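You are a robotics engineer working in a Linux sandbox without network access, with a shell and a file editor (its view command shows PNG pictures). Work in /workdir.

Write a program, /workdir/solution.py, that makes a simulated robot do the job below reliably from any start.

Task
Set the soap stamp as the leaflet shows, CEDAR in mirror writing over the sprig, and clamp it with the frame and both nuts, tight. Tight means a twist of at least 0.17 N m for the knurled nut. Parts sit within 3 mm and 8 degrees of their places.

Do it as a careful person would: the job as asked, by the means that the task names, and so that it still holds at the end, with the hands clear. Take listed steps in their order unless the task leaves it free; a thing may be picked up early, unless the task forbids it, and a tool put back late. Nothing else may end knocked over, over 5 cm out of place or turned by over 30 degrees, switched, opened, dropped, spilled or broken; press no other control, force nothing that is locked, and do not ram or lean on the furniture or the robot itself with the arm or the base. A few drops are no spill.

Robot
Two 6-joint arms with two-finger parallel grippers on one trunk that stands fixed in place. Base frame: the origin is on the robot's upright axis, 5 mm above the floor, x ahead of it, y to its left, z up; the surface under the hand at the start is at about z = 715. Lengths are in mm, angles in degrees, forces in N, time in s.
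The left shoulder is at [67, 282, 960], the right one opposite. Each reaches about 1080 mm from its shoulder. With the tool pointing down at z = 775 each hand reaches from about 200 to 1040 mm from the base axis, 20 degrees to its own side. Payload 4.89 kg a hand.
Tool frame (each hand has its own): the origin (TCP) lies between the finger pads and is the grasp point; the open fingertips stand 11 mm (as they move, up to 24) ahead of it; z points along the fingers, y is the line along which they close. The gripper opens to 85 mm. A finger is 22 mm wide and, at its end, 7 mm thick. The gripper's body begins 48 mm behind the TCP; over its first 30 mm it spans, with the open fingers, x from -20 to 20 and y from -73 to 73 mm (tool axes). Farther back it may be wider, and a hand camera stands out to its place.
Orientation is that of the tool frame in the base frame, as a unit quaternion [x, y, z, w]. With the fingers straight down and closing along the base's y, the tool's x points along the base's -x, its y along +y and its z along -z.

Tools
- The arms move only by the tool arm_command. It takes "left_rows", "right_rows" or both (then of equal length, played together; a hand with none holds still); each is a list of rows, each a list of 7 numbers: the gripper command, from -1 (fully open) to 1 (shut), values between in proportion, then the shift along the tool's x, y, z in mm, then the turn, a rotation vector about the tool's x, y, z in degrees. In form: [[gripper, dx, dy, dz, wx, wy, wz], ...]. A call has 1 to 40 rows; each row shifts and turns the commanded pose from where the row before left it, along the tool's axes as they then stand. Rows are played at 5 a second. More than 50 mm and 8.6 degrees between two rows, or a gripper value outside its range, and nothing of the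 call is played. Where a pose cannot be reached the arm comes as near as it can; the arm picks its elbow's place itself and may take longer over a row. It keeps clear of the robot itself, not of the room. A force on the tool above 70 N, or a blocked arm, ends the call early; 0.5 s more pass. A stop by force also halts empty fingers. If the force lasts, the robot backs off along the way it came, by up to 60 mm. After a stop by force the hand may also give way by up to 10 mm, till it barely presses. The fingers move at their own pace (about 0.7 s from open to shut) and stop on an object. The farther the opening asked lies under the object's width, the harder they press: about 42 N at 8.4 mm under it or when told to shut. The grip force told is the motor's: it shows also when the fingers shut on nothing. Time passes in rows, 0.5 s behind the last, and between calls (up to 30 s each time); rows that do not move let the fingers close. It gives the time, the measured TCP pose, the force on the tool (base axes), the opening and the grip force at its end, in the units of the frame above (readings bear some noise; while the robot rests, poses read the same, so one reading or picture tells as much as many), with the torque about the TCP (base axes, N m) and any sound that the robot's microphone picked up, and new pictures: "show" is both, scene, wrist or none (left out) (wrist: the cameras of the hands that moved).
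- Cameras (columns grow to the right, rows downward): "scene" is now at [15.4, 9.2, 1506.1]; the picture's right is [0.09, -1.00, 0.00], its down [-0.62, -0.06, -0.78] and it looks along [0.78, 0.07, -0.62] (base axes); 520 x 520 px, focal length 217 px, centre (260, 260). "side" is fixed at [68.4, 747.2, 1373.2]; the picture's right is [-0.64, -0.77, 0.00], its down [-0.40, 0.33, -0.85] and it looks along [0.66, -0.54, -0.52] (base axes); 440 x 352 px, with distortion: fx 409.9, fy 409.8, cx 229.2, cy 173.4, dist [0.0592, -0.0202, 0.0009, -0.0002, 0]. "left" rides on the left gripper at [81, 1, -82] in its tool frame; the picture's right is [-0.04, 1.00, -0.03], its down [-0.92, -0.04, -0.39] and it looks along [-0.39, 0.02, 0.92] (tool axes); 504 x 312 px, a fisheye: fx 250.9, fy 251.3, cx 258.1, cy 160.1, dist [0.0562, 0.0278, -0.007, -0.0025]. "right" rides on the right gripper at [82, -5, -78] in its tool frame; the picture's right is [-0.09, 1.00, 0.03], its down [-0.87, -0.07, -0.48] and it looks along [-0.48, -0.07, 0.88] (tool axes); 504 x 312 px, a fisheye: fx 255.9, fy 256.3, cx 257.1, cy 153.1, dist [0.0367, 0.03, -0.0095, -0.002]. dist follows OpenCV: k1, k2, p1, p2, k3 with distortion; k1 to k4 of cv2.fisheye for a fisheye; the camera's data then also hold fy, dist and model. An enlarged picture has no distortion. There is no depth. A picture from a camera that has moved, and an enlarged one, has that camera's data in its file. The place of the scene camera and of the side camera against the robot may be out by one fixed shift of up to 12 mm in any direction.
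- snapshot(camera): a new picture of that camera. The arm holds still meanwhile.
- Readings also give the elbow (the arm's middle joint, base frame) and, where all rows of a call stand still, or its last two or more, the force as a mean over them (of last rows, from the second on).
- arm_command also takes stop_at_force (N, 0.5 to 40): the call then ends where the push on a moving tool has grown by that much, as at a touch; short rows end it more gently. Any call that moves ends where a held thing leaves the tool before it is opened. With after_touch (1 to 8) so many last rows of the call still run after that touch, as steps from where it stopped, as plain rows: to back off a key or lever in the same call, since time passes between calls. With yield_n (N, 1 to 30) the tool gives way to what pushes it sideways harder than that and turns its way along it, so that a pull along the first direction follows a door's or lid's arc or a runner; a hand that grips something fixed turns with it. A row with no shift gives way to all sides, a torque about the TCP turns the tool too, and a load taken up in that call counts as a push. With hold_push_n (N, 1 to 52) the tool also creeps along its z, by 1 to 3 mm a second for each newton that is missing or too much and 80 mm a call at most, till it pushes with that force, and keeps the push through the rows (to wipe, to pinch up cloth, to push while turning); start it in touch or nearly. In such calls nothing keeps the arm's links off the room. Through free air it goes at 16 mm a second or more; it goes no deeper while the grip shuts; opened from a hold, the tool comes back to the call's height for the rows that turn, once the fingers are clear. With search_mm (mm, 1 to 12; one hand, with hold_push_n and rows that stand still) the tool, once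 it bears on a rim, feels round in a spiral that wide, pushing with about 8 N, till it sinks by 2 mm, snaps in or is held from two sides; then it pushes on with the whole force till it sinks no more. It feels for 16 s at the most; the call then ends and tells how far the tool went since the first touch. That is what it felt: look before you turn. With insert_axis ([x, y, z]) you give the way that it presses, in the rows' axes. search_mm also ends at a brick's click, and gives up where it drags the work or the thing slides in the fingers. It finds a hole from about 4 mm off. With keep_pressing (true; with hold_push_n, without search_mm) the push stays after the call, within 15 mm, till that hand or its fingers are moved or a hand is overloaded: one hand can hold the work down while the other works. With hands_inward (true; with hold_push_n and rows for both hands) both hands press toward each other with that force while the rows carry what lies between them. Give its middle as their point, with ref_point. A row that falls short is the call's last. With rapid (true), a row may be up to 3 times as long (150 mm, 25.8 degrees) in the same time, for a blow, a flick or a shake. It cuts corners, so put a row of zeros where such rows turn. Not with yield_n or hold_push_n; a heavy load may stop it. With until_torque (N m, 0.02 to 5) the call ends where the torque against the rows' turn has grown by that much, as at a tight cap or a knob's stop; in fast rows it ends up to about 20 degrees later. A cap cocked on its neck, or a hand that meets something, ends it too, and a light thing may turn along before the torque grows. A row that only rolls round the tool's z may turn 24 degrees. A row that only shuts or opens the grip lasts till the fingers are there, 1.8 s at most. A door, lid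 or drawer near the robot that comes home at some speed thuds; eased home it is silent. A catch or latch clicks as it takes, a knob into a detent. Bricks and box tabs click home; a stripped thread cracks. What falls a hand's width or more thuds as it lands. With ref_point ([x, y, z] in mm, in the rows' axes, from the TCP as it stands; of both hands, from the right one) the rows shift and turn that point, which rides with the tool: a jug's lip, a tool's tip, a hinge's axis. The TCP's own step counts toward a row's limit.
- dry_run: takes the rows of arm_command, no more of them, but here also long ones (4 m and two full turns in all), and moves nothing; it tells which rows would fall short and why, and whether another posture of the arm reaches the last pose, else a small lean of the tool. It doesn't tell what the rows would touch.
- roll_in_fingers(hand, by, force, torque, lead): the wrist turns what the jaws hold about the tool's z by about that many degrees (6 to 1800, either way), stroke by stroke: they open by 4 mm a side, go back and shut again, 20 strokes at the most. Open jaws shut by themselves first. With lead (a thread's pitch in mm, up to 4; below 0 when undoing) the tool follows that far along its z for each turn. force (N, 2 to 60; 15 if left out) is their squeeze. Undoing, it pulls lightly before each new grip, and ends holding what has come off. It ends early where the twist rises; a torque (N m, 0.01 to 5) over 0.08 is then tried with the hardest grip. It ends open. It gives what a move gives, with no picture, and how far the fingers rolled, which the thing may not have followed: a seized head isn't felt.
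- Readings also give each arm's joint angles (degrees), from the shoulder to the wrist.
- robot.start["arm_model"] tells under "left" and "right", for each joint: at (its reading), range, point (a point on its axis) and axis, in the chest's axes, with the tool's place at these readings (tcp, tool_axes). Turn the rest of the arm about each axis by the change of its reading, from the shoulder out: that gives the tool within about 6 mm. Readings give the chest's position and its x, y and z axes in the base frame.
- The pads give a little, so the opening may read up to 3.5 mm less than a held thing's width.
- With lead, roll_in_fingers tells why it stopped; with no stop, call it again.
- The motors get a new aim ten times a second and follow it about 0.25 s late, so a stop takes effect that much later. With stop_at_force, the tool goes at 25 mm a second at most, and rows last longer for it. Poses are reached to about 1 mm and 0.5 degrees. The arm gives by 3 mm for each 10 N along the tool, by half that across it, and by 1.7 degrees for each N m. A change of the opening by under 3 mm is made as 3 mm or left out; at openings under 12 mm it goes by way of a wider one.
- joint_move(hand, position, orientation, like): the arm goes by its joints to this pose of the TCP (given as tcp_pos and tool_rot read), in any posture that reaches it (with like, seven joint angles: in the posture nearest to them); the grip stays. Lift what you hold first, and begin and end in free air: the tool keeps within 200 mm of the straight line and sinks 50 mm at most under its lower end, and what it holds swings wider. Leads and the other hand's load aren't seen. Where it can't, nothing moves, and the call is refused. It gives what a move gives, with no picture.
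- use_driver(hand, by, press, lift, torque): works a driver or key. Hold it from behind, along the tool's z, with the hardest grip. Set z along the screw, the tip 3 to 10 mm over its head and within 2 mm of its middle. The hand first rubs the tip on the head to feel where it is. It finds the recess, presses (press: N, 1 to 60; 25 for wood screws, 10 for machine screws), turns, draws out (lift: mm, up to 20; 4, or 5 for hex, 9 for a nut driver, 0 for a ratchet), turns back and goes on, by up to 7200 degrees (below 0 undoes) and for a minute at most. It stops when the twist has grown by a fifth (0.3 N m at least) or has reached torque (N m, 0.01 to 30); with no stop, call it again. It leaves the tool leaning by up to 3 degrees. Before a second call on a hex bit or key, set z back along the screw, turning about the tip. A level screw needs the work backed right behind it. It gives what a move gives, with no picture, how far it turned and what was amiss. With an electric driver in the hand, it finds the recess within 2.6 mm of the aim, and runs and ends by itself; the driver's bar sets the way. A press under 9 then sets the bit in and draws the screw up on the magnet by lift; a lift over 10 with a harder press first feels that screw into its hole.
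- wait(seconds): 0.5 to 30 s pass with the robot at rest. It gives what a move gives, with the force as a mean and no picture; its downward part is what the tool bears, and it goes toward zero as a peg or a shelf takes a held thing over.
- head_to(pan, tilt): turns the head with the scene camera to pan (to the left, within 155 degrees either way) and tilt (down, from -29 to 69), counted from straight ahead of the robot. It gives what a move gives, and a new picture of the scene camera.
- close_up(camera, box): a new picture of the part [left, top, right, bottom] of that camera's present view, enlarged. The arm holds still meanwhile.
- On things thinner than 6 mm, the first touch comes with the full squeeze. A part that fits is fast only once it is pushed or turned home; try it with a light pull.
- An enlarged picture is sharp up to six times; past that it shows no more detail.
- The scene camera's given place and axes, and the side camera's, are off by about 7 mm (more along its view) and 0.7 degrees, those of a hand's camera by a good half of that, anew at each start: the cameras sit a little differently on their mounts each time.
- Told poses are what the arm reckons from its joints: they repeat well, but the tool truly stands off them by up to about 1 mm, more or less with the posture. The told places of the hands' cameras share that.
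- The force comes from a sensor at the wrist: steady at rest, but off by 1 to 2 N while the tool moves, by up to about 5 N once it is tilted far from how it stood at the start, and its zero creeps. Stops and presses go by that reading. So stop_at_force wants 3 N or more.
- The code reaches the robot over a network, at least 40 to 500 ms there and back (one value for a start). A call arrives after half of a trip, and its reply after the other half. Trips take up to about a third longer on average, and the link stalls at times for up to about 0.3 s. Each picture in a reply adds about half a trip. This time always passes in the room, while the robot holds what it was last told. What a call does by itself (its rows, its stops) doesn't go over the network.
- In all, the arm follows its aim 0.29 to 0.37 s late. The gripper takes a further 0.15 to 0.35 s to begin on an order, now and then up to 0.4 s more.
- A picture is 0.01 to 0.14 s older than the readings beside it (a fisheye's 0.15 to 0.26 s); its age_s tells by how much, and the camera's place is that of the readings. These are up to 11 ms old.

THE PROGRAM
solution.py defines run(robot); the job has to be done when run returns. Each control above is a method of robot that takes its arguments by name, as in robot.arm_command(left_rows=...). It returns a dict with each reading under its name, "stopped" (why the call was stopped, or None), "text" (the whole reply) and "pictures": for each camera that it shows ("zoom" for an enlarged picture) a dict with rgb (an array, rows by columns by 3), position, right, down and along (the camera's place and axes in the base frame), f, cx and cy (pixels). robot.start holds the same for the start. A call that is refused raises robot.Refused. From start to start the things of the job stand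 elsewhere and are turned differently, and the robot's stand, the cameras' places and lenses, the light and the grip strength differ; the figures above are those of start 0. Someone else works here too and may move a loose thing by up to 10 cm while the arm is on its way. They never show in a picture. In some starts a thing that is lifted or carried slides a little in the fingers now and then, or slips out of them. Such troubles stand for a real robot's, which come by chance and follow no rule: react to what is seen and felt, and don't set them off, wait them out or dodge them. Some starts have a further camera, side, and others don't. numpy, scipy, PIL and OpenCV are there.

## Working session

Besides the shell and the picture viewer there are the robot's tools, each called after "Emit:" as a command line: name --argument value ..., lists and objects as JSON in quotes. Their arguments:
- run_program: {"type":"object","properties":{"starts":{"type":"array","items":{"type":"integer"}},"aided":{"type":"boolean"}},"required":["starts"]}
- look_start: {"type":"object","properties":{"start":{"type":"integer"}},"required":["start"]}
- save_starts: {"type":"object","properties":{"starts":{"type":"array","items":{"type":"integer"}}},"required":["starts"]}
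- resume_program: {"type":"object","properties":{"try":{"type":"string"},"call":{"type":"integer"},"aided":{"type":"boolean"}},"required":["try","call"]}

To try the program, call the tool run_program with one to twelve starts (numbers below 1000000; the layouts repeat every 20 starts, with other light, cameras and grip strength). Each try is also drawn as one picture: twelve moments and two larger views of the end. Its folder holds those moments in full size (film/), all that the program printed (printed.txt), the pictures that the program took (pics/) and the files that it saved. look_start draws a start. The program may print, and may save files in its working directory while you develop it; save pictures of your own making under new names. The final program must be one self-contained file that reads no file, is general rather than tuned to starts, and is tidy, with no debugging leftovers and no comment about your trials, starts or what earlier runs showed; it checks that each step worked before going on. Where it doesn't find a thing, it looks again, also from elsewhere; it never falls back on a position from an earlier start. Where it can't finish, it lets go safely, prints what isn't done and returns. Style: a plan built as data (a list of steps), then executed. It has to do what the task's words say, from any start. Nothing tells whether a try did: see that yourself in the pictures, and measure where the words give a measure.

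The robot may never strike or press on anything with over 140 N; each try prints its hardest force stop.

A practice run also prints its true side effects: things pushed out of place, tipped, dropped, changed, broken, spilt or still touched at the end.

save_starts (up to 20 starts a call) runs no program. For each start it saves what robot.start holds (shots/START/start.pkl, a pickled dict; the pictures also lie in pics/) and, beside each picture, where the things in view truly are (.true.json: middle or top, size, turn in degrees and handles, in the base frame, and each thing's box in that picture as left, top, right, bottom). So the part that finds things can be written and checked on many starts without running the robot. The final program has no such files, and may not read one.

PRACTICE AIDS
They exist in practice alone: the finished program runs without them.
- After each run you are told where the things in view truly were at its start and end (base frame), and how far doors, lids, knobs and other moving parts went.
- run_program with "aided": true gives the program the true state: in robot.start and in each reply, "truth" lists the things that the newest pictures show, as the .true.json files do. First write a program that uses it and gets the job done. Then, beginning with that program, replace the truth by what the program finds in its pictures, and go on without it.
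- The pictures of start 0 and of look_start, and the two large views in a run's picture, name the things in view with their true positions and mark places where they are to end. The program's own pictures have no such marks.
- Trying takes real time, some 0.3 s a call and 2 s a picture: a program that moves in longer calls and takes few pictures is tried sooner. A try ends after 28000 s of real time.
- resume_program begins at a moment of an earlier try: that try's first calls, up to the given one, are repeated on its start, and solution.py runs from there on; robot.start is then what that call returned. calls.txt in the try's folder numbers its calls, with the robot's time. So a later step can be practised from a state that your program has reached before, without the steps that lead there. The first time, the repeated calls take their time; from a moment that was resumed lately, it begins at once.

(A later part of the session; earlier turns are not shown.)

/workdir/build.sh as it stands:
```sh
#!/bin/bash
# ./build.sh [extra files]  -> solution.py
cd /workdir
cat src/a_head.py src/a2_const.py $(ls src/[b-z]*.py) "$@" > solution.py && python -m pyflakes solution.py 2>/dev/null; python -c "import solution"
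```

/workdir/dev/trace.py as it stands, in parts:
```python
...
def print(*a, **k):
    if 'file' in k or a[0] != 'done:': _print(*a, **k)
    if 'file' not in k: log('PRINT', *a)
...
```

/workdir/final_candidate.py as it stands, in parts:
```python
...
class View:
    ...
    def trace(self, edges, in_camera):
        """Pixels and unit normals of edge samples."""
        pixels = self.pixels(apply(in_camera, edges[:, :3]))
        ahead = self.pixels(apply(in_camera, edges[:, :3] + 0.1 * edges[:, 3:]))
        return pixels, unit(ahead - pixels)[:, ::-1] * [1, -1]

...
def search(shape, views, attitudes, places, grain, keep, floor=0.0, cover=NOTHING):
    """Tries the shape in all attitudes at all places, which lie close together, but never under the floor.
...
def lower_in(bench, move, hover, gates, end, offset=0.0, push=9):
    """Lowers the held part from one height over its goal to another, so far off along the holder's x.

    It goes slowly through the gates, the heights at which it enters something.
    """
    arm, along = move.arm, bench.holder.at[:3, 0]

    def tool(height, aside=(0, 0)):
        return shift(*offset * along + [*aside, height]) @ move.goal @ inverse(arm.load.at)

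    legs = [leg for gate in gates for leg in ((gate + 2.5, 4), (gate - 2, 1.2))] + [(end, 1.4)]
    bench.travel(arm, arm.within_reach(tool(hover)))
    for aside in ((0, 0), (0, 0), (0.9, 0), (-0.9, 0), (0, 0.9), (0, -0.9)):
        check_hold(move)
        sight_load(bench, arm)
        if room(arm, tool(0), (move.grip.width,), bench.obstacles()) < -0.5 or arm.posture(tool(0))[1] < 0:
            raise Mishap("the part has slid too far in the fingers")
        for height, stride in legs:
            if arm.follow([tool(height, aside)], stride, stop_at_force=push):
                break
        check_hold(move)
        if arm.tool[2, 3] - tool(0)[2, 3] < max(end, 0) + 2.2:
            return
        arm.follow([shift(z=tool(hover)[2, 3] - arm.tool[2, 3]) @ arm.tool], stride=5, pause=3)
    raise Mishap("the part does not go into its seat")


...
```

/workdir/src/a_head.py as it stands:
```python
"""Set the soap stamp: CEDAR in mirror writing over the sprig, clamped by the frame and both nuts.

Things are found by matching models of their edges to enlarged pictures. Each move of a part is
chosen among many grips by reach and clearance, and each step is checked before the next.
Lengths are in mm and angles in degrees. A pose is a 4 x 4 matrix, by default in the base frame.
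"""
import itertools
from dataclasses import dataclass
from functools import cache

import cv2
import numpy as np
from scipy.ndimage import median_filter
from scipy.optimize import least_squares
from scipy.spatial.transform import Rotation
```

Emit:
run_program --starts '[413]'

```text
start 413: the program ran to its end; ended at 1609 s after 449 calls; force stops 0; side effects: none; picture: runs/040_start413/film.png
truly, at the start (base frame, mm): letter block middle [958.0, 450.0, 739.0], turned -64.0 degrees; letter block middle [875.0, 204.0, 739.0], turned 101.0 degrees; letter block middle [959.0, 390.0, 739.0], turned 3.0 degrees; letter block middle [790.0, 426.0, 739.0], turned -176.0 degrees; letter block middle [964.0, 305.0, 739.0], turned 114.0 degrees; sprig block middle [863.0, -99.0, 739.0], turned 93.0 degrees; clamp frame middle [979.0, -118.0, 739.0], turned 50.0 degrees; knurled nut middle [910.0, -320.0, 718.0], turned 92.0 degrees; knurled nut middle [823.0, -140.0, 729.0], turned 103.0 degrees
truly, at the end (base frame, mm): letter block middle [917.0, 77.0, 750.0], turned -87.0 degrees; letter block middle [917.0, 89.0, 750.0], turned -87.0 degrees; letter block middle [916.0, 102.0, 750.0], turned -87.0 degrees; letter block middle [916.0, 114.0, 750.0], turned -87.0 degrees; letter block middle [915.0, 126.0, 750.0], turned -87.0 degrees; sprig block middle [889.0, 100.0, 750.0], turned -87.0 degrees; clamp frame middle [903.0, 101.0, 747.0], turned -87.0 degrees; knurled nut middle [908.0, 33.0, 756.0], turned 57.0 degrees; knurled nut middle [900.0, 167.0, 756.0], turned 80.0 degrees
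truly, parts that move: brown carton left wall turns from 90 (shut) to 0 (open) degrees: 2 at the start, 2 to 2 on the way, 2 at the end; brown carton back bottom flap turns from 90 (shut) to 0 (open) degrees: 0 at the start, 0 to 0 on the way, 0 at the end; brown carton back wall turns from 90 (shut) to 0 (open) degrees: 178 at the start, 178 to 178 on the way, 178 at the end; brown carton front bottom flap turns from 90 (shut) to 0 (open) degrees: 0 at the start, 0 to 0 on the way, 0 at the end; brown carton left bottom flap turns from 90 (shut) to 0 (open) degrees: 0 at the start, 0 to 0 on the way, 0 at the end
twists 0.26 p0.29 0.26 p0.33 calls 449 pictures 115 cpu 103
```

```bash
cd /workdir && cp final_candidate.py solution.py; d=$(ls -d runs/*_start413 | tail -1); echo $d; grep -n -m1 -B14 -A6 "stops so far" $d/trace.txt | cut -c1-220
```

```text
runs/040_start413
```

```bash
cd /workdir && python - <<'E'
import re,numpy as np,glob
def load(d):
    r=[l.split() for l in open(d+'/calls.txt')]; t=np.array([float(x[1]) for x in r]); return np.diff(np.r_[0,t]),[x[3] for x in r]
a,an=load('runs/037_start413'); b,bn=load('runs/040_start413')
for i in range(366):
    if an[i]!=bn[i] or abs(a[i]-b[i])>0.7: print(i+1,an[i][:5],'%.1f'%a[i],bn[i][:5],'%.1f'%b[i],end=' | ')
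print()
out=[]
for f in glob.glob('runs/040*/trace.txt')+glob.glob('runs/032*/trace.txt'):
  for l in open(f):
    m=re.search(r'move (\w+).* F \[(.*?)\]',l)
    if m and m[1]!='press_and_turn':
        F=np.linalg.norm([float(x) for x in m[2].split()])
        if F>(9 if '040' in f else 16): out.append((f[5:17],round(F),l.strip()[:125]))
for o in out[:30]: print(*o)
E
grep "roll " runs/040_start413/trace.txt | cut -c1-170
```

```text
30 arm_c 4.9 arm_c 4.0 | 33 arm_c 5.6 arm_c 4.4 | 45 arm_c 11.3 arm_c 10.5 | 267 arm_c 2.4 arm_c 3.2 | 317 arm_c 18.5 arm_c 17.8 | 364 roll_ 15.7 roll_ 7.4 | 
 351 1202     roll 360 None 360.0 [900.1, 166.5, 783.8] [0.01, 0.04, 0.01]
 354 1267     roll 540 None 540.0 [898.6, 167.0, 776.4] [0.02, 0.0, 0.01]
 357 1340     roll 540 None 540.0 [899.4, 166.8, 776.6] [-0.07, 0.04, 0.01]
 360 1414     roll 540 None 540.0 [899.1, 166.8, 777.2] [0.0, 0.01, 0.0]
 363 1468     roll 540 the twist at the wrist rose to the torque asked for 260.0 [899.2, 166.9, 777.2] [-0.02, 0.0, 0.01]
 364 1484     roll 50 None 50.0 [899.3, 167.0, 777.1] [0.07, -0.05, 0.02]
 417 1688     roll 360 None 360.0 [905.4, 33.7, 783.6] [-0.05, -0.16, 0.02]
 420 1752     roll 540 None 540.0 [905.7, 34.1, 776.6] [0.02, -0.07, 0.03]
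 423 1823     roll 540 None 540.0 [905.3, 33.9, 778.1] [-0.01, -0.05, 0.02]
 426 1898     roll 540 None 540.0 [905.3, 33.6, 777.3] [-0.04, -0.05, 0.0]
 429 1947     roll 540 the twist at the wrist rose to the torque asked for 251.0 [905.6, 33.7, 778.4] [-0.09, -0.09, 0.01]
 430 1965     roll 50 None 50.0 [906.2, 34.1, 778.5] [-0.08, -0.05, 0.02]
```

```bash
cd /workdir && awk '($1>=24 && $1<=36)||($1>=262 && $1<=269)||($1>=347 && $1<=356)' runs/040_start413/trace.txt | grep -v "anchor\|read_sign" | cut -c1-170; python - <<'E'
import glob,json,numpy as np,os
for f in sorted(glob.glob('runs/037_start413/pics/*.json')):
    g=f.replace('037','040')
    if os.path.exists(g):
        a,b=json.load(open(f)),json.load(open(g))
        k='position' if 'position' in a else [k for k in a if 'pos' in k][0]
        d=np.array(a[k])-b[k]
        if np.linalg.norm(d)>2.5: print(os.path.basename(f),d.round(1))
E
```

```text
  25   80   locate sight_holder holder 0.91 [  2.58  13.46 -12.65   0.02   0.16  -0.29] ev8
  27   85   locate sight_holder holder 0.89 [-0.35 -5.46  7.72 -0.17  0.12 -0.31] ev9
  29   90   locate sight_holder holder 0.90 [-0.4   0.58  3.62 -0.12  0.42 -0.09] ev10
  31   96   locate sight_holder holder 0.86 [-4.49  1.85 -2.02 -0.16  0.23 -0.07] ev11
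  31   96   calibrate -> (array([ 0.49,  0.01,  1.2 ,  0.11, -0.11, -0.3 ]), array([903.19,  99.73, 745.35]), np.float64(-86.72), np.float64(0.9267)) (0s)
  32  100     move set_fingers r at [ 30.83 -12.14 110.18] err [0. 0. 0.] F [0.2 0.5 0.1] gap 0.0 
  34  113     move feel_holder r at [48.55 -0.04 26.28] err [ 0.8   0.24 14.01] F [-0.2 -0.5  2. ] gap 0.0 in row 24 (right hand): FORCE as was asked; the commanded pose 
  34  113   feel_holder -> 743.3412695502248 (17s)
  34  113   calibrate -> (array([ 1.28, -1.73,  2.27,  0.07, -0.26, -0.28]), array([902.86,  99.47, 743.34]), np.float64(-86.77), np.float64(0.9285)) (0s)
 263  876   held sprig 0.69 2 moved [ 0.43 -0.32  0.15  0.67  0.   -0.13] at [  0.76 -15.17  49.68] ev78
 264  881     move lower_in l at [ -0.37 -14.49  17.72] err [-0.36 -0.29 -0.22] F [ 0.  -0.1 -1.5] gap 42.8 
 265  884     move lower_in l at [ -0.17 -14.4   13.12] err [-0.16 -0.2  -0.32] F [-0.2 -0.5 -1.5] gap 42.8 
 266  887     move lower_in l at [ -0.37 -14.45   7.52] err [-0.36 -0.29  1.58] F [ 0.3 -1.2  2.7] gap 42.8 
 266  887 let_go 
 267  891     move set_fingers l at [ -0.8  -13.53  27.52] err [0. 0. 0.] F [ 0.6 -0.4 -0.2] gap 51.2 
 268  893     move let_go l at [ -0.94 -14.32  57.12] err [-0.15 -0.79 -0.4 ] F [-0.1 -0.2 -1.3] gap 51.2 
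 347 1145   held nut 0.90 2 moved [-0.46  0.5  -0.43 -0.4   0.48 -0.  ] at [-67.22  -0.19  34.56] ev102
 348 1148     move lower_in l at [-66.65   0.15  23.42] err [ 0.29  0.23 -0.48] F [-0.6 -0.1 -1. ] gap 23.2 
 349 1152     move lower_in l at [-66.75   0.1   19.52] err [0.18 0.14 0.12] F [ 0.4  0.  -0.4] gap 23.2 
 350 1156     move lower_in l at [-66.65   0.05  18.12] err [0.28 0.13 0.42] F [-0.3 -0.5  0.9] gap 23.2 
 351 1202     roll 360 None 360.0 [900.1, 166.5, 783.8] [0.01, 0.04, 0.01]
 352 1203     move set_fingers l at [-67.28   1.07  40.52] err [0. 0. 0.] F [ 0.   0.  -0.1] gap 32.0 
 353 1204     move run_down l at [-66.99   0.85  35.02] err [0.31 0.18 0.27] F [ 0.2 -0.1 -1.1] gap 32.0 
 354 1267     roll 540 None 540.0 [898.6, 167.0, 776.4] [0.02, 0.0, 0.01]
 355 1269     move set_fingers l at [-67.76  -0.41  33.12] err [0. 0. 0.] F [-0.1 -0.3 -1. ] gap 31.5 
 356 1270     move run_down l at [-67.37   1.18  34.72] err [-0.07  0.5  -0.03] F [-0.2  0.  -1.2] gap 32.0 
014_zoom.json [  7.9  -1.5 -16.9]
017_zoom.json [  7.1  -1.1 -17.2]
019_zoom.json [  9.1  -2.1 -16.3]
022_zoom.json [ -4.5 -22.5 -35.3]
034_zoom.json [-9.7 -5.1 16.4]
039_zoom.json [-9.6 -5.4 16.4]
042_zoom.json [ 40.9 -33.9  -5.7]
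070_zoom.json [ 2.3  0.7 -0.7]
075_zoom.json [ 2.7 -1.1  0. ]
080_zoom.json [-1.8 -1.8  0.9]
097_zoom.json [-3.5 -1.1 -0.2]
099_zoom.json [-2.9 -3.2 -0.8]
129_zoom.json [ 0.8 -2.  -1.4]
173_zoom.json [ 1.4 -1.2 -2.5]
249_zoom.json [ 1.3 -0.7  2.2]
258_zoom.json [-86.9  36.7   0.4]
290_zoom.json [ 4.3  1.4 -1.7]
292_zoom.json [ 2.8  1.5 -1.2]
306_zoom.json [-86.7  37.2  -0.4]
467_zoom.json [ 64.6 -86.7 -12.4]
```

```bash
cd /workdir && cat > probe.py <<'E'
def run(robot):
    print("\n".join(l for l in robot.start["text"].splitlines() if not l.startswith(("chest", "head")) and not any(w in l for w in ("joint", "elbow", "rot", "mean"))))
E
cp probe.py solution.py
```

```text
(no output)
```

Emit:
resume_program --try "037_start413" --call 267

```text
start 413: the program ran to its end; ended at 743 s after 0 calls; force stops 0; side effects: the hand isn't clear of type a; picture: runs/041_start413/film.png
truly, at the start (base frame, mm): letter block middle [958.0, 450.0, 739.0], turned -64.0 degrees; letter block middle [875.0, 204.0, 739.0], turned 101.0 degrees; letter block middle [959.0, 390.0, 739.0], turned 3.0 degrees; letter block middle [790.0, 426.0, 739.0], turned -176.0 degrees; letter block middle [964.0, 305.0, 739.0], turned 114.0 degrees; sprig block middle [863.0, -99.0, 739.0], turned 93.0 degrees; clamp frame middle [979.0, -118.0, 739.0], turned 50.0 degrees; knurled nut middle [910.0, -320.0, 718.0], turned 92.0 degrees; knurled nut middle [823.0, -140.0, 729.0], turned 103.0 degrees
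truly, at the end (base frame, mm): letter block middle [916.0, 76.0, 750.0], turned -87.0 degrees; letter block middle [916.0, 89.0, 750.0], turned -87.0 degrees; letter block middle [915.0, 101.0, 750.0], turned -87.0 degrees; letter block middle [915.0, 113.0, 750.0], turned -87.0 degrees; letter block middle [914.0, 125.0, 750.0], turned -87.0 degrees; sprig block middle [889.0, 99.0, 750.0], turned -87.0 degrees; clamp frame middle [979.0, -118.0, 739.0], turned 50.0 degrees; knurled nut middle [910.0, -320.0, 718.0], turned 92.0 degrees; knurled nut middle [823.0, -140.0, 729.0], turned 103.0 degrees; type holder middle [903.0, 99.0, 741.0], turned -87.0 degrees; type board middle [903.0, 99.0, 724.0], turned -87.0 degrees; cedar block middle [1134.0, 181.0, 724.0], turned 82.0 degrees; teal t-shirt middle [1160.0, 18.0, 745.0], its own corners (two of the hem, then the upper outer ends) [[1237.0, 32.0, 714.0], [1178.0, 12.0, 714.0], [1132.0, 108.0, 714.0], [1229.0, -48.0, 714.0]], the middle of its top edge [1079.0, 50.0, 719.0], 20% lying open; brown carton back wall middle [793.0, -5.0, 353.0], turned to 178.0 degrees (shut 90.0, open 0.0); brown carton left wall middle [769.0, 178.0, 351.0], turned to 2.0 degrees (shut 90.0, open 0.0); stamp leaflet middle [1128.0, 483.0, 845.0], turned -88.0 degrees
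truly, parts that move: brown carton left wall turns from 90 (shut) to 0 (open) degrees: 2 at the start, 2 to 2 on the way, 2 at the end; brown carton back bottom flap turns from 90 (shut) to 0 (open) degrees: 0 at the start, 0 to 0 on the way, 0 at the end; brown carton back wall turns from 90 (shut) to 0 (open) degrees: 178 at the start, 178 to 178 on the way, 178 at the end; brown carton front bottom flap turns from 90 (shut) to 0 (open) degrees: 0 at the start, 0 to 0 on the way, 0 at the end; brown carton left bottom flap turns from 90 (shut) to 0 (open) degrees: 0 at the start, 0 to 0 on the way, 0 at the end
time_s: 743.1
left_tcp_pos: [888.5, 98.5, 768.7]
left_wrist_force: [-0.2, 0.0, -0.8]
left_moment: [-0.03, -0.04, 0.03]
left_finger_gap: 51.2
left_finger_force: 0.1
right_tcp_pos: [806.5, -27.9, 937.3]
right_wrist_force: [0.4, -0.1, 0.1]
right_moment: [-0.01, 0.02, 0.06]
right_finger_gap: 85.2
right_finger_force: 0.1
```

```bash
cd /workdir && cp final_candidate.py solution.py
```

```text
(no output)
```

```bash
cd /workdir && cp probe.py solution.py
```

```text
(no output)
```

Emit:
resume_program --try "037_start413" --call 362

```text
start 413: the program ran to its end; ended at 1160 s after 0 calls; force stops 1, the hardest at 70 N; side effects: the hand isn't clear of type sprig; picture: runs/042_start413/film.png
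truly, at the start (base frame, mm): letter block middle [958.0, 450.0, 739.0], turned -64.0 degrees; letter block middle [875.0, 204.0, 739.0], turned 101.0 degrees; letter block middle [959.0, 390.0, 739.0], turned 3.0 degrees; letter block middle [790.0, 426.0, 739.0], turned -176.0 degrees; letter block middle [964.0, 305.0, 739.0], turned 114.0 degrees; sprig block middle [863.0, -99.0, 739.0], turned 93.0 degrees; clamp frame middle [979.0, -118.0, 739.0], turned 50.0 degrees; knurled nut middle [910.0, -320.0, 718.0], turned 92.0 degrees; knurled nut middle [823.0, -140.0, 729.0], turned 103.0 degrees
truly, at the end (base frame, mm): letter block middle [916.0, 76.0, 750.0], turned -87.0 degrees; letter block middle [915.0, 88.0, 750.0], turned -87.0 degrees; letter block middle [914.0, 101.0, 750.0], turned -87.0 degrees; letter block middle [914.0, 113.0, 750.0], turned -87.0 degrees; letter block middle [913.0, 126.0, 750.0], turned -87.0 degrees; sprig block middle [888.0, 100.0, 750.0], turned -87.0 degrees; clamp frame middle [902.0, 100.0, 747.0], turned -87.0 degrees; knurled nut middle [910.0, -320.0, 718.0], turned 92.0 degrees; knurled nut middle [899.0, 167.0, 756.0], turned -29.0 degrees; type holder middle [903.0, 100.0, 741.0], turned -87.0 degrees; type board middle [902.0, 99.0, 724.0], turned -87.0 degrees; cedar block middle [1134.0, 181.0, 724.0], turned 82.0 degrees; teal t-shirt middle [1160.0, 18.0, 745.0], its own corners (two of the hem, then the upper outer ends) [[1237.0, 32.0, 714.0], [1178.0, 12.0, 714.0], [1132.0, 108.0, 714.0], [1229.0, -48.0, 714.0]], the middle of its top edge [1079.0, 50.0, 719.0], 20% lying open; stamp leaflet middle [1128.0, 483.0, 845.0], turned -88.0 degrees; brown carton left wall middle [769.0, 178.0, 351.0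], turned to 2.0 degrees (shut 90.0, open 0.0)
truly, parts that move: brown carton back wall turns from 90 (shut) to 0 (open) degrees: 178 at the start, 178 to 178 on the way, 178 at the end; brown carton left wall turns from 90 (shut) to 0 (open) degrees: 2 at the start, 2 to 2 on the way, 2 at the end; brown carton back bottom flap turns from 90 (shut) to 0 (open) degrees: 0 at the start, 0 to 0 on the way, 0 at the end; brown carton front bottom flap turns from 90 (shut) to 0 (open) degrees: 0 at the start, 0 to 0 on the way, 0 at the end; brown carton left bottom flap turns from 90 (shut) to 0 (open) degrees: 0 at the start, 0 to 0 on the way, 0 at the end
time_s: 1160.3
left_tcp_pos: [898.3, 167.3, 777.7]
left_wrist_force: [0.0, -0.3, -0.6]
left_moment: [0.02, 0.01, 0.0]
left_finger_gap: 32.8
left_finger_force: 0.1
right_tcp_pos: [732.7, 80.8, 945.6]
right_wrist_force: [-0.9, -1.0, 1.1]
right_moment: [0.04, -0.02, 0.07]
right_finger_gap: 85.2
right_finger_force: 0.1
stops so far: 1, the hardest at 70 N
```

```bash
cd /workdir && cp final_candidate.py solution.py
```

```text
(no output)
```

```bash
cd /workdir && awk '($1>=269 && $1<=346)' runs/040_start413/trace.txt | grep -v "anchor\|read_sign\|seen_in\|check_stamp\|follow_holder" | cut -c1-128; cp probe.py solution.py
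```

```text
 271  902     move set_fingers l at [-14.74 -20.95 120.02] err [0. 0. 0.] F [ 0.4 -0.7 -0.5] gap 85.2 
 274  908 PRINT done: set the sprig
 274  909   choose_move -> ('frame', 'right', 'grip', array([ 74.58,   0.  , -19.99,   0.  , -24.  ,   0.  ]), 'merit -0.73 open
 274  909 restage 
 274  910   choose_move -> ('frame', 'right', 'grip', array([  5.96,   0.  , -20.78,   0.  , -16.  ,   0.  ]), 'merit 0.43 open 
 274  910 take 
 277  922   fit straddle frame 0.78 moved [ 0.26  0.09  0.03  0.   -0.01 -0.05] at [220.54  64.25  -4.98] ev85
 278  924     move set_fingers r at [226.08  60.6   55.52] err [0. 0. 0.] F [-0.3 -0.2 -0.2] gap 68.5 
 279  926     move straddle r at [224.68  60.68  38.22] err [-0.23  0.48  0.41] F [-0.1  0.  -0.4] gap 68.5 
 280  929     move straddle r at [224.67  60.48  14.92] err [-0.24  0.28 -0.89] F [ 0.  -0.2  0.1] gap 68.5 
 281  933     move set_fingers r at [224.77  60.47  14.92] err [0. 0. 0.] F [ 0.1 -0.5 -0.2] gap 54.0 
 282  935     move take r at [220.45  65.09  19.62] err [-0.19  0.77 -0.4 ] F [-0.1 -0.3 -1.5] gap 54.0 
 284  949     move put_down r at [  79.94 -220.67  -27.39] err [-0.16 -0.35 14.1 ] F [-0.5 -1.2  1.4] gap 54.0 in row 22 (right 
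 284  949 let_go 
 285  951     move set_fingers r at [  81.46 -226.05   -7.38] err [0. 0. 0.] F [-0.5 -0.5  0.5] gap 62.5 
 286  953     move let_go r at [  81.65 -226.16   22.22] err [ 0.2  -0.11 -0.4 ] F [-0.6 -1.  -0.2] gap 62.5 
 286  953 inspect (array([  80.  , -220.  ,  -26.37]), ['frame'])
 293  970   locate inspect frame 0.88 [  80.01 -221.39  -26.86   -0.17   -0.62  106.86] ev86
 293  970   inspect -> ('frame', 'frame', 0) (18s)
 293  971   choose_move -> ('frame', 'left', 'grip', array([ -0.  ,   0.  , -19.18,   0.  ,   0.  ,   0.  ]), 'merit 0.83 open +
 293  971 take 
 295  975   fit straddle frame 0.80 moved [-0.22 -0.11  0.02 -0.   -0.01 -0.02] at [  80.18 -221.57  -26.84] ev87
 296  977     move set_fingers l at [  80.79 -221.9    31.52] err [0. 0. 0.] F [-0.2  0.5  0.6] gap 68.5 
 297  978     move straddle l at [  80.69 -222.     14.42] err [ 0.51 -0.43  0.08] F [ 0.2  0.1 -0.1] gap 68.5 
 298  981     move straddle l at [  80.49 -221.99   -7.38] err [ 0.31 -0.42  0.28] F [ 0.1 -0.1 -0.5] gap 68.5 
 299  984     move set_fingers l at [  80.49 -221.99   -7.28] err [0. 0. 0.] F [0.  0.4 0.8] gap 54.0 
 300  986     move take l at [  80.43 -221.69   -1.94] err [ 0.1 -0.2 -0.1] F [ 0.5 -0.2 -1.9] gap 54.0 
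 300  986 lower_in 
 303 1004     move set_fingers r at [147.51 -49.32 189.32] err [0. 0. 0.] F [ 0.1  1.  -0.6] gap 85.2 
 305 1006   held frame 0.81 2 moved [0.76 0.2  0.66 0.02 0.18 0.02] at [ 0.48 -0.5  39.74] ev90
 306 1009     move lower_in l at [-0.37 -0.24 28.33] err [-0.44 -0.16  0.1 ] F [ 0.2  0.  -1.6] gap 54.0 
 307 1011     move lower_in l at [-0.46 -0.04 23.73] err [-0.53  0.04  0.  ] F [-0.5 -0.2 -1.3] gap 54.0 
 308 1018     move lower_in l at [-0.47  0.35  4.53] err [-0.51  0.34  2.3 ] F [-0.3  0.2  2. ] gap 54.0 
 308 1018 let_go 
 309 1021     move set_fingers l at [-1.72  0.24 21.32] err [0. 0. 0.] F [-0.5 -0.5 -0.6] gap 62.5 
 310 1023     move let_go l at [-1.41  0.33 51.52] err [0.31 0.08 0.2 ] F [-0.2  0.1 -0.7] gap 62.5 
 313 1031     move set_fingers l at [-14.83 -20.75 120.42] err [0. 0. 0.] F [ 0.3 -0.2 -1.1] gap 85.2 
 316 1037 PRINT done: lay the frame on
 316 1037   choose_move -> None (0s)
 316 1037 restage 
 316 1047   choose_move -> ('nut', 'right', 'grip', array([  -0. ,   -0. ,  -22.1,   -0. ,   -0. , -180. ]), 'merit 0.93 open +1
 316 1047 take 
 319 1064   fit straddle nut 0.94 moved [-0.57 -0.13 -0.    0.   -0.    0.  ] at [234.05 -92.92 -14.09] ev97
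 320 1066     move set_fingers r at [234.72 -93.84  48.52] err [0. 0. 0.] F [-0.2 -0.6 -0.1] gap 37.2 
 321 1067     move straddle r at [234.16 -93.11  30.32] err [ 0.11 -0.19  0.31] F [0.2 0.2 0. ] gap 37.2 
 322 1070     move straddle r at [233.85 -93.19   9.02] err [-0.19 -0.27  1.01] F [ 0.1  0.4 -0.1] gap 37.2 
 323 1076     move set_fingers r at [233.85 -93.19   9.02] err [0. 0. 0.] F [0.1 0.6 0.1] gap 23.2 
 324 1079     move take r at [234.08 -92.95  11.91] err [ 0.25 -0.11  1.  ] F [-0.5  0.3 -0.9] gap 23.2 
 326 1089     move put_down r at [  80.86 -219.78  -25.09] err [ 0.99 -0.11 17.04] F [0.3 0.  0.7] gap 23.2 in row 21 (right han
 326 1089 let_go 
 327 1091     move set_fingers r at [  80.89 -220.11   -1.98] err [0. 0. 0.] F [ 0.1 -0.2  0. ] gap 30.8 
 328 1092     move let_go r at [  80.7  -220.     27.62] err [-0.24  0.1  -0.4 ] F [-0.2 -0.2 -0.7] gap 31.2 
 328 1092 inspect (array([  80.  , -220.  ,  -25.12]), ['nut'])
 335 1109   locate inspect nut 0.91 [  81.01 -220.52  -25.16    0.18    0.48   86.62] ev98
 335 1109   inspect -> ('nut', 'nut', 0) (16s)
 335 1111   choose_move -> ('nut', 'left', 'grip', array([ -0.  ,   0.  , -22.85,   0.  ,   0.  , 140.  ]), 'merit 0.84 open +14
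 335 1111 take 
 337 1117   fit straddle nut 0.94 moved [-0.23 -0.35  0.    0.   -0.   -0.  ] at [  81.09 -220.11  -25.16] ev99
 338 1119     move set_fingers l at [  80.77 -220.6    37.52] err [0. 0. 0.] F [-0.2 -0.4 -0.1] gap 37.5 
 339 1120     move straddle l at [  80.68 -220.3    19.52] err [-0.41 -0.19 -0.18] F [0.1 0.2 0.1] gap 37.5 
 340 1123     move straddle l at [  81.4  -220.04   -2.28] err [0.31 0.07 0.02] F [ 0.1 -0.3 -0.9] gap 37.5 
 341 1125     move set_fingers l at [  81.4  -220.04   -2.18] err [0. 0. 0.] F [-0.1 -0.4 -0.1] gap 23.2 
 342 1127     move take l at [  81.37 -219.96   -0.06] err [0.08 0.31 0.1 ] F [ 0.   0.1 -1.5] gap 23.2 
 342 1127 lower_in 
 345 1143     move set_fingers r at [   8.04 -171.49  200.32] err [0. 0. 0.] F [-1.  -0.6  1.4] gap 85.2 
```

Emit:
resume_program --try "037_start413" --call 350

```text
start 413: the program ran to its end; ended at 994 s after 0 calls; force stops 1, the hardest at 70 N; side effects: stamp nut1 is still touched; picture: runs/043_start413/film.png
truly, at the start (base frame, mm): letter block middle [958.0, 450.0, 739.0], turned -64.0 degrees; letter block middle [875.0, 204.0, 739.0], turned 101.0 degrees; letter block middle [959.0, 390.0, 739.0], turned 3.0 degrees; letter block middle [790.0, 426.0, 739.0], turned -176.0 degrees; letter block middle [964.0, 305.0, 739.0], turned 114.0 degrees; sprig block middle [863.0, -99.0, 739.0], turned 93.0 degrees; clamp frame middle [979.0, -118.0, 739.0], turned 50.0 degrees; knurled nut middle [910.0, -320.0, 718.0], turned 92.0 degrees; knurled nut middle [823.0, -140.0, 729.0], turned 103.0 degrees
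truly, at the end (base frame, mm): letter block middle [916.0, 76.0, 750.0], turned -87.0 degrees; letter block middle [915.0, 88.0, 750.0], turned -87.0 degrees; letter block middle [914.0, 101.0, 750.0], turned -87.0 degrees; letter block middle [914.0, 114.0, 750.0], turned -87.0 degrees; letter block middle [913.0, 126.0, 750.0], turned -87.0 degrees; sprig block middle [888.0, 100.0, 750.0], turned -87.0 degrees; clamp frame middle [902.0, 100.0, 747.0], turned -87.0 degrees; knurled nut middle [910.0, -320.0, 718.0], turned 92.0 degrees; knurled nut middle [899.0, 167.0, 761.0], turned 152.0 degrees; type holder middle [903.0, 100.0, 741.0], turned -87.0 degrees; type board middle [902.0, 99.0, 724.0], turned -87.0 degrees; cedar block middle [1134.0, 181.0, 724.0], turned 82.0 degrees; teal t-shirt middle [1160.0, 18.0, 745.0], its own corners (two of the hem, then the upper outer ends) [[1237.0, 32.0, 714.0], [1178.0, 12.0, 714.0], [1132.0, 108.0, 714.0], [1229.0, -48.0, 714.0]], the middle of its top edge [1079.0, 50.0, 719.0], 20% lying open; stamp leaflet middle [1128.0, 483.0, 845.0], turned -88.0 degrees
truly, parts that move: brown carton back wall turns from 90 (shut) to 0 (open) degrees: 178 at the start, 178 to 178 on the way, 178 at the end; brown carton left wall turns from 90 (shut) to 0 (open) degrees: 2 at the start, 2 to 2 on the way, 2 at the end; brown carton back bottom flap turns from 90 (shut) to 0 (open) degrees: 0 at the start, 0 to 0 on the way, 0 at the end; brown carton front bottom flap turns from 90 (shut) to 0 (open) degrees: 0 at the start, 0 to 0 on the way, 0 at the end; brown carton left bottom flap turns from 90 (shut) to 0 (open) degrees: 0 at the start, 0 to 0 on the way, 0 at the end
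time_s: 994.4
left_tcp_pos: [898.6, 166.7, 785.4]
left_wrist_force: [-1.6, 0.3, -1.3]
left_moment: [-0.01, -0.03, 0.05]
left_finger_gap: 21.5
left_finger_force: 26.1
right_tcp_pos: [732.7, 80.8, 945.6]
right_wrist_force: [-0.6, -0.9, 1.2]
right_moment: [0.02, 0.02, 0.07]
right_finger_gap: 85.2
right_finger_force: 0.1
stops so far: 1, the hardest at 70 N
```

```bash
cd /workdir && cp final_candidate.py solution.py
```

```text
(no output)
```

```bash
cd /workdir && cp probe.py solution.py; python - <<'E'
import numpy as np
def load(d):
    r=[l.split() for l in open(d+'/calls.txt')]; t=np.array([float(x[1]) for x in r]); return np.diff(np.r_[0,t])
a=load('runs/037_start413'); b=load('runs/040_start413')
print([(i+1,round(float(a[i]),1),round(float(b[i]),1)) for i in range(267,351) if abs(a[i]-b[i])>0.25])
E
```

```text
[(269, 5.5, 5.8), (284, 4.5, 5.1), (303, 2.6, 2.3), (317, 18.5, 17.8), (323, 2.4, 3.0), (325, 4.2, 3.7), (326, 4.5, 4.9), (341, 2.3, 2.6), (349, 2.6, 2.0)]
```

Emit:
resume_program --try "037_start413" --call 308

```text
start 413: the program ran to its end; ended at 865 s after 0 calls; force stops 1, the hardest at 70 N; side effects: stamp frame is still touched; picture: runs/044_start413/film.png
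truly, at the start (base frame, mm): letter block middle [958.0, 450.0, 739.0], turned -64.0 degrees; letter block middle [875.0, 204.0, 739.0], turned 101.0 degrees; letter block middle [959.0, 390.0, 739.0], turned 3.0 degrees; letter block middle [790.0, 426.0, 739.0], turned -176.0 degrees; letter block middle [964.0, 305.0, 739.0], turned 114.0 degrees; sprig block middle [863.0, -99.0, 739.0], turned 93.0 degrees; clamp frame middle [979.0, -118.0, 739.0], turned 50.0 degrees; knurled nut middle [910.0, -320.0, 718.0], turned 92.0 degrees; knurled nut middle [823.0, -140.0, 729.0], turned 103.0 degrees
truly, at the end (base frame, mm): letter block middle [916.0, 76.0, 750.0], turned -87.0 degrees; letter block middle [915.0, 88.0, 750.0], turned -87.0 degrees; letter block middle [914.0, 101.0, 750.0], turned -87.0 degrees; letter block middle [914.0, 114.0, 750.0], turned -87.0 degrees; letter block middle [913.0, 126.0, 750.0], turned -87.0 degrees; sprig block middle [888.0, 100.0, 750.0], turned -87.0 degrees; clamp frame middle [902.0, 100.0, 747.0], turned -87.0 degrees; knurled nut middle [822.0, -140.0, 729.0], turned 103.0 degrees; type holder middle [903.0, 100.0, 741.0], turned -87.0 degrees; type board middle [902.0, 99.0, 724.0], turned -87.0 degrees; cedar block middle [1134.0, 181.0, 724.0], turned 82.0 degrees; teal t-shirt middle [1160.0, 18.0, 745.0], its own corners (two of the hem, then the upper outer ends) [[1237.0, 32.0, 714.0], [1178.0, 12.0, 714.0], [1132.0, 108.0, 714.0], [1229.0, -48.0, 714.0]], the middle of its top edge [1079.0, 50.0, 719.0], 20% lying open; folded yellow t-shirt middle [1202.0, -239.0, 747.0]; folded red t-shirt middle [1196.0, -234.0, 727.0]; linen tray middle [1195.0, -237.0, 718.0], turned 93.0 degrees; brown carton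 back wall middle [793.0, -5.0, 353.0], turned to 178.0 degrees (shut 90.0, open 0.0)
truly, parts that move: brown carton back wall turns from 90 (shut) to 0 (open) degrees: 178 at the start, 178 to 178 on the way, 178 at the end; brown carton left wall turns from 90 (shut) to 0 (open) degrees: 2 at the start, 2 to 2 on the way, 2 at the end; brown carton back bottom flap turns from 90 (shut) to 0 (open) degrees: 0 at the start, 0 to 0 on the way, 0 at the end; brown carton front bottom flap turns from 90 (shut) to 0 (open) degrees: 0 at the start, 0 to 0 on the way, 0 at the end; brown carton left bottom flap turns from 90 (shut) to 0 (open) degrees: 0 at the start, 0 to 0 on the way, 0 at the end
time_s: 864.6
left_tcp_pos: [902.3, 98.7, 765.7]
left_wrist_force: [1.8, 0.7, -0.7]
left_moment: [0.06, 0.01, 0.12]
left_finger_gap: 54.0
left_finger_force: 24.0
right_tcp_pos: [863.2, -51.9, 932.6]
right_wrist_force: [0.5, 0.5, -0.4]
right_moment: [-0.02, 0.02, 0.03]
right_finger_gap: 85.2
right_finger_force: 0.1
stops so far: 1, the hardest at 70 N
stopped in row 18 (left hand): the force on the tool passed its limit at 70 N (the readings are from after the stop); the commanded pose is now the measured one
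```

```bash
cd /workdir && cp final_candidate.py solution.py
```

```text
(no output)
```

```bash
cd /workdir && sed -i 's/ + \[(end, 1.4)\]/ + [(end, 0.7)]/; s/It goes slowly through the gates, the heights at which it enters something\./It goes slowly through the gates, the heights at which it enters something, and slowest at the end./' src/h_job.py && ./build.sh && diff solution.py final_candidate.py; python -c "import solution"; awk 'length>120' solution.py | wc -l; cp solution.py final_candidate2.py; md5sum solution.py
```

```text
1509c1509
<     It goes slowly through the gates, the heights at which it enters something, and slowest at the end.
---
>     It goes slowly through the gates, the heights at which it enters something.
1516c1516
<     legs = [leg for gate in gates for leg in ((gate + 2.5, 4), (gate - 2, 1.2))] + [(end, 0.7)]
---
>     legs = [leg for gate in gates for leg in ((gate + 2.5, 4), (gate - 2, 1.2))] + [(end, 1.4)]
0
c67ee02a194fad82fc5386661c15cef9  solution.py
```

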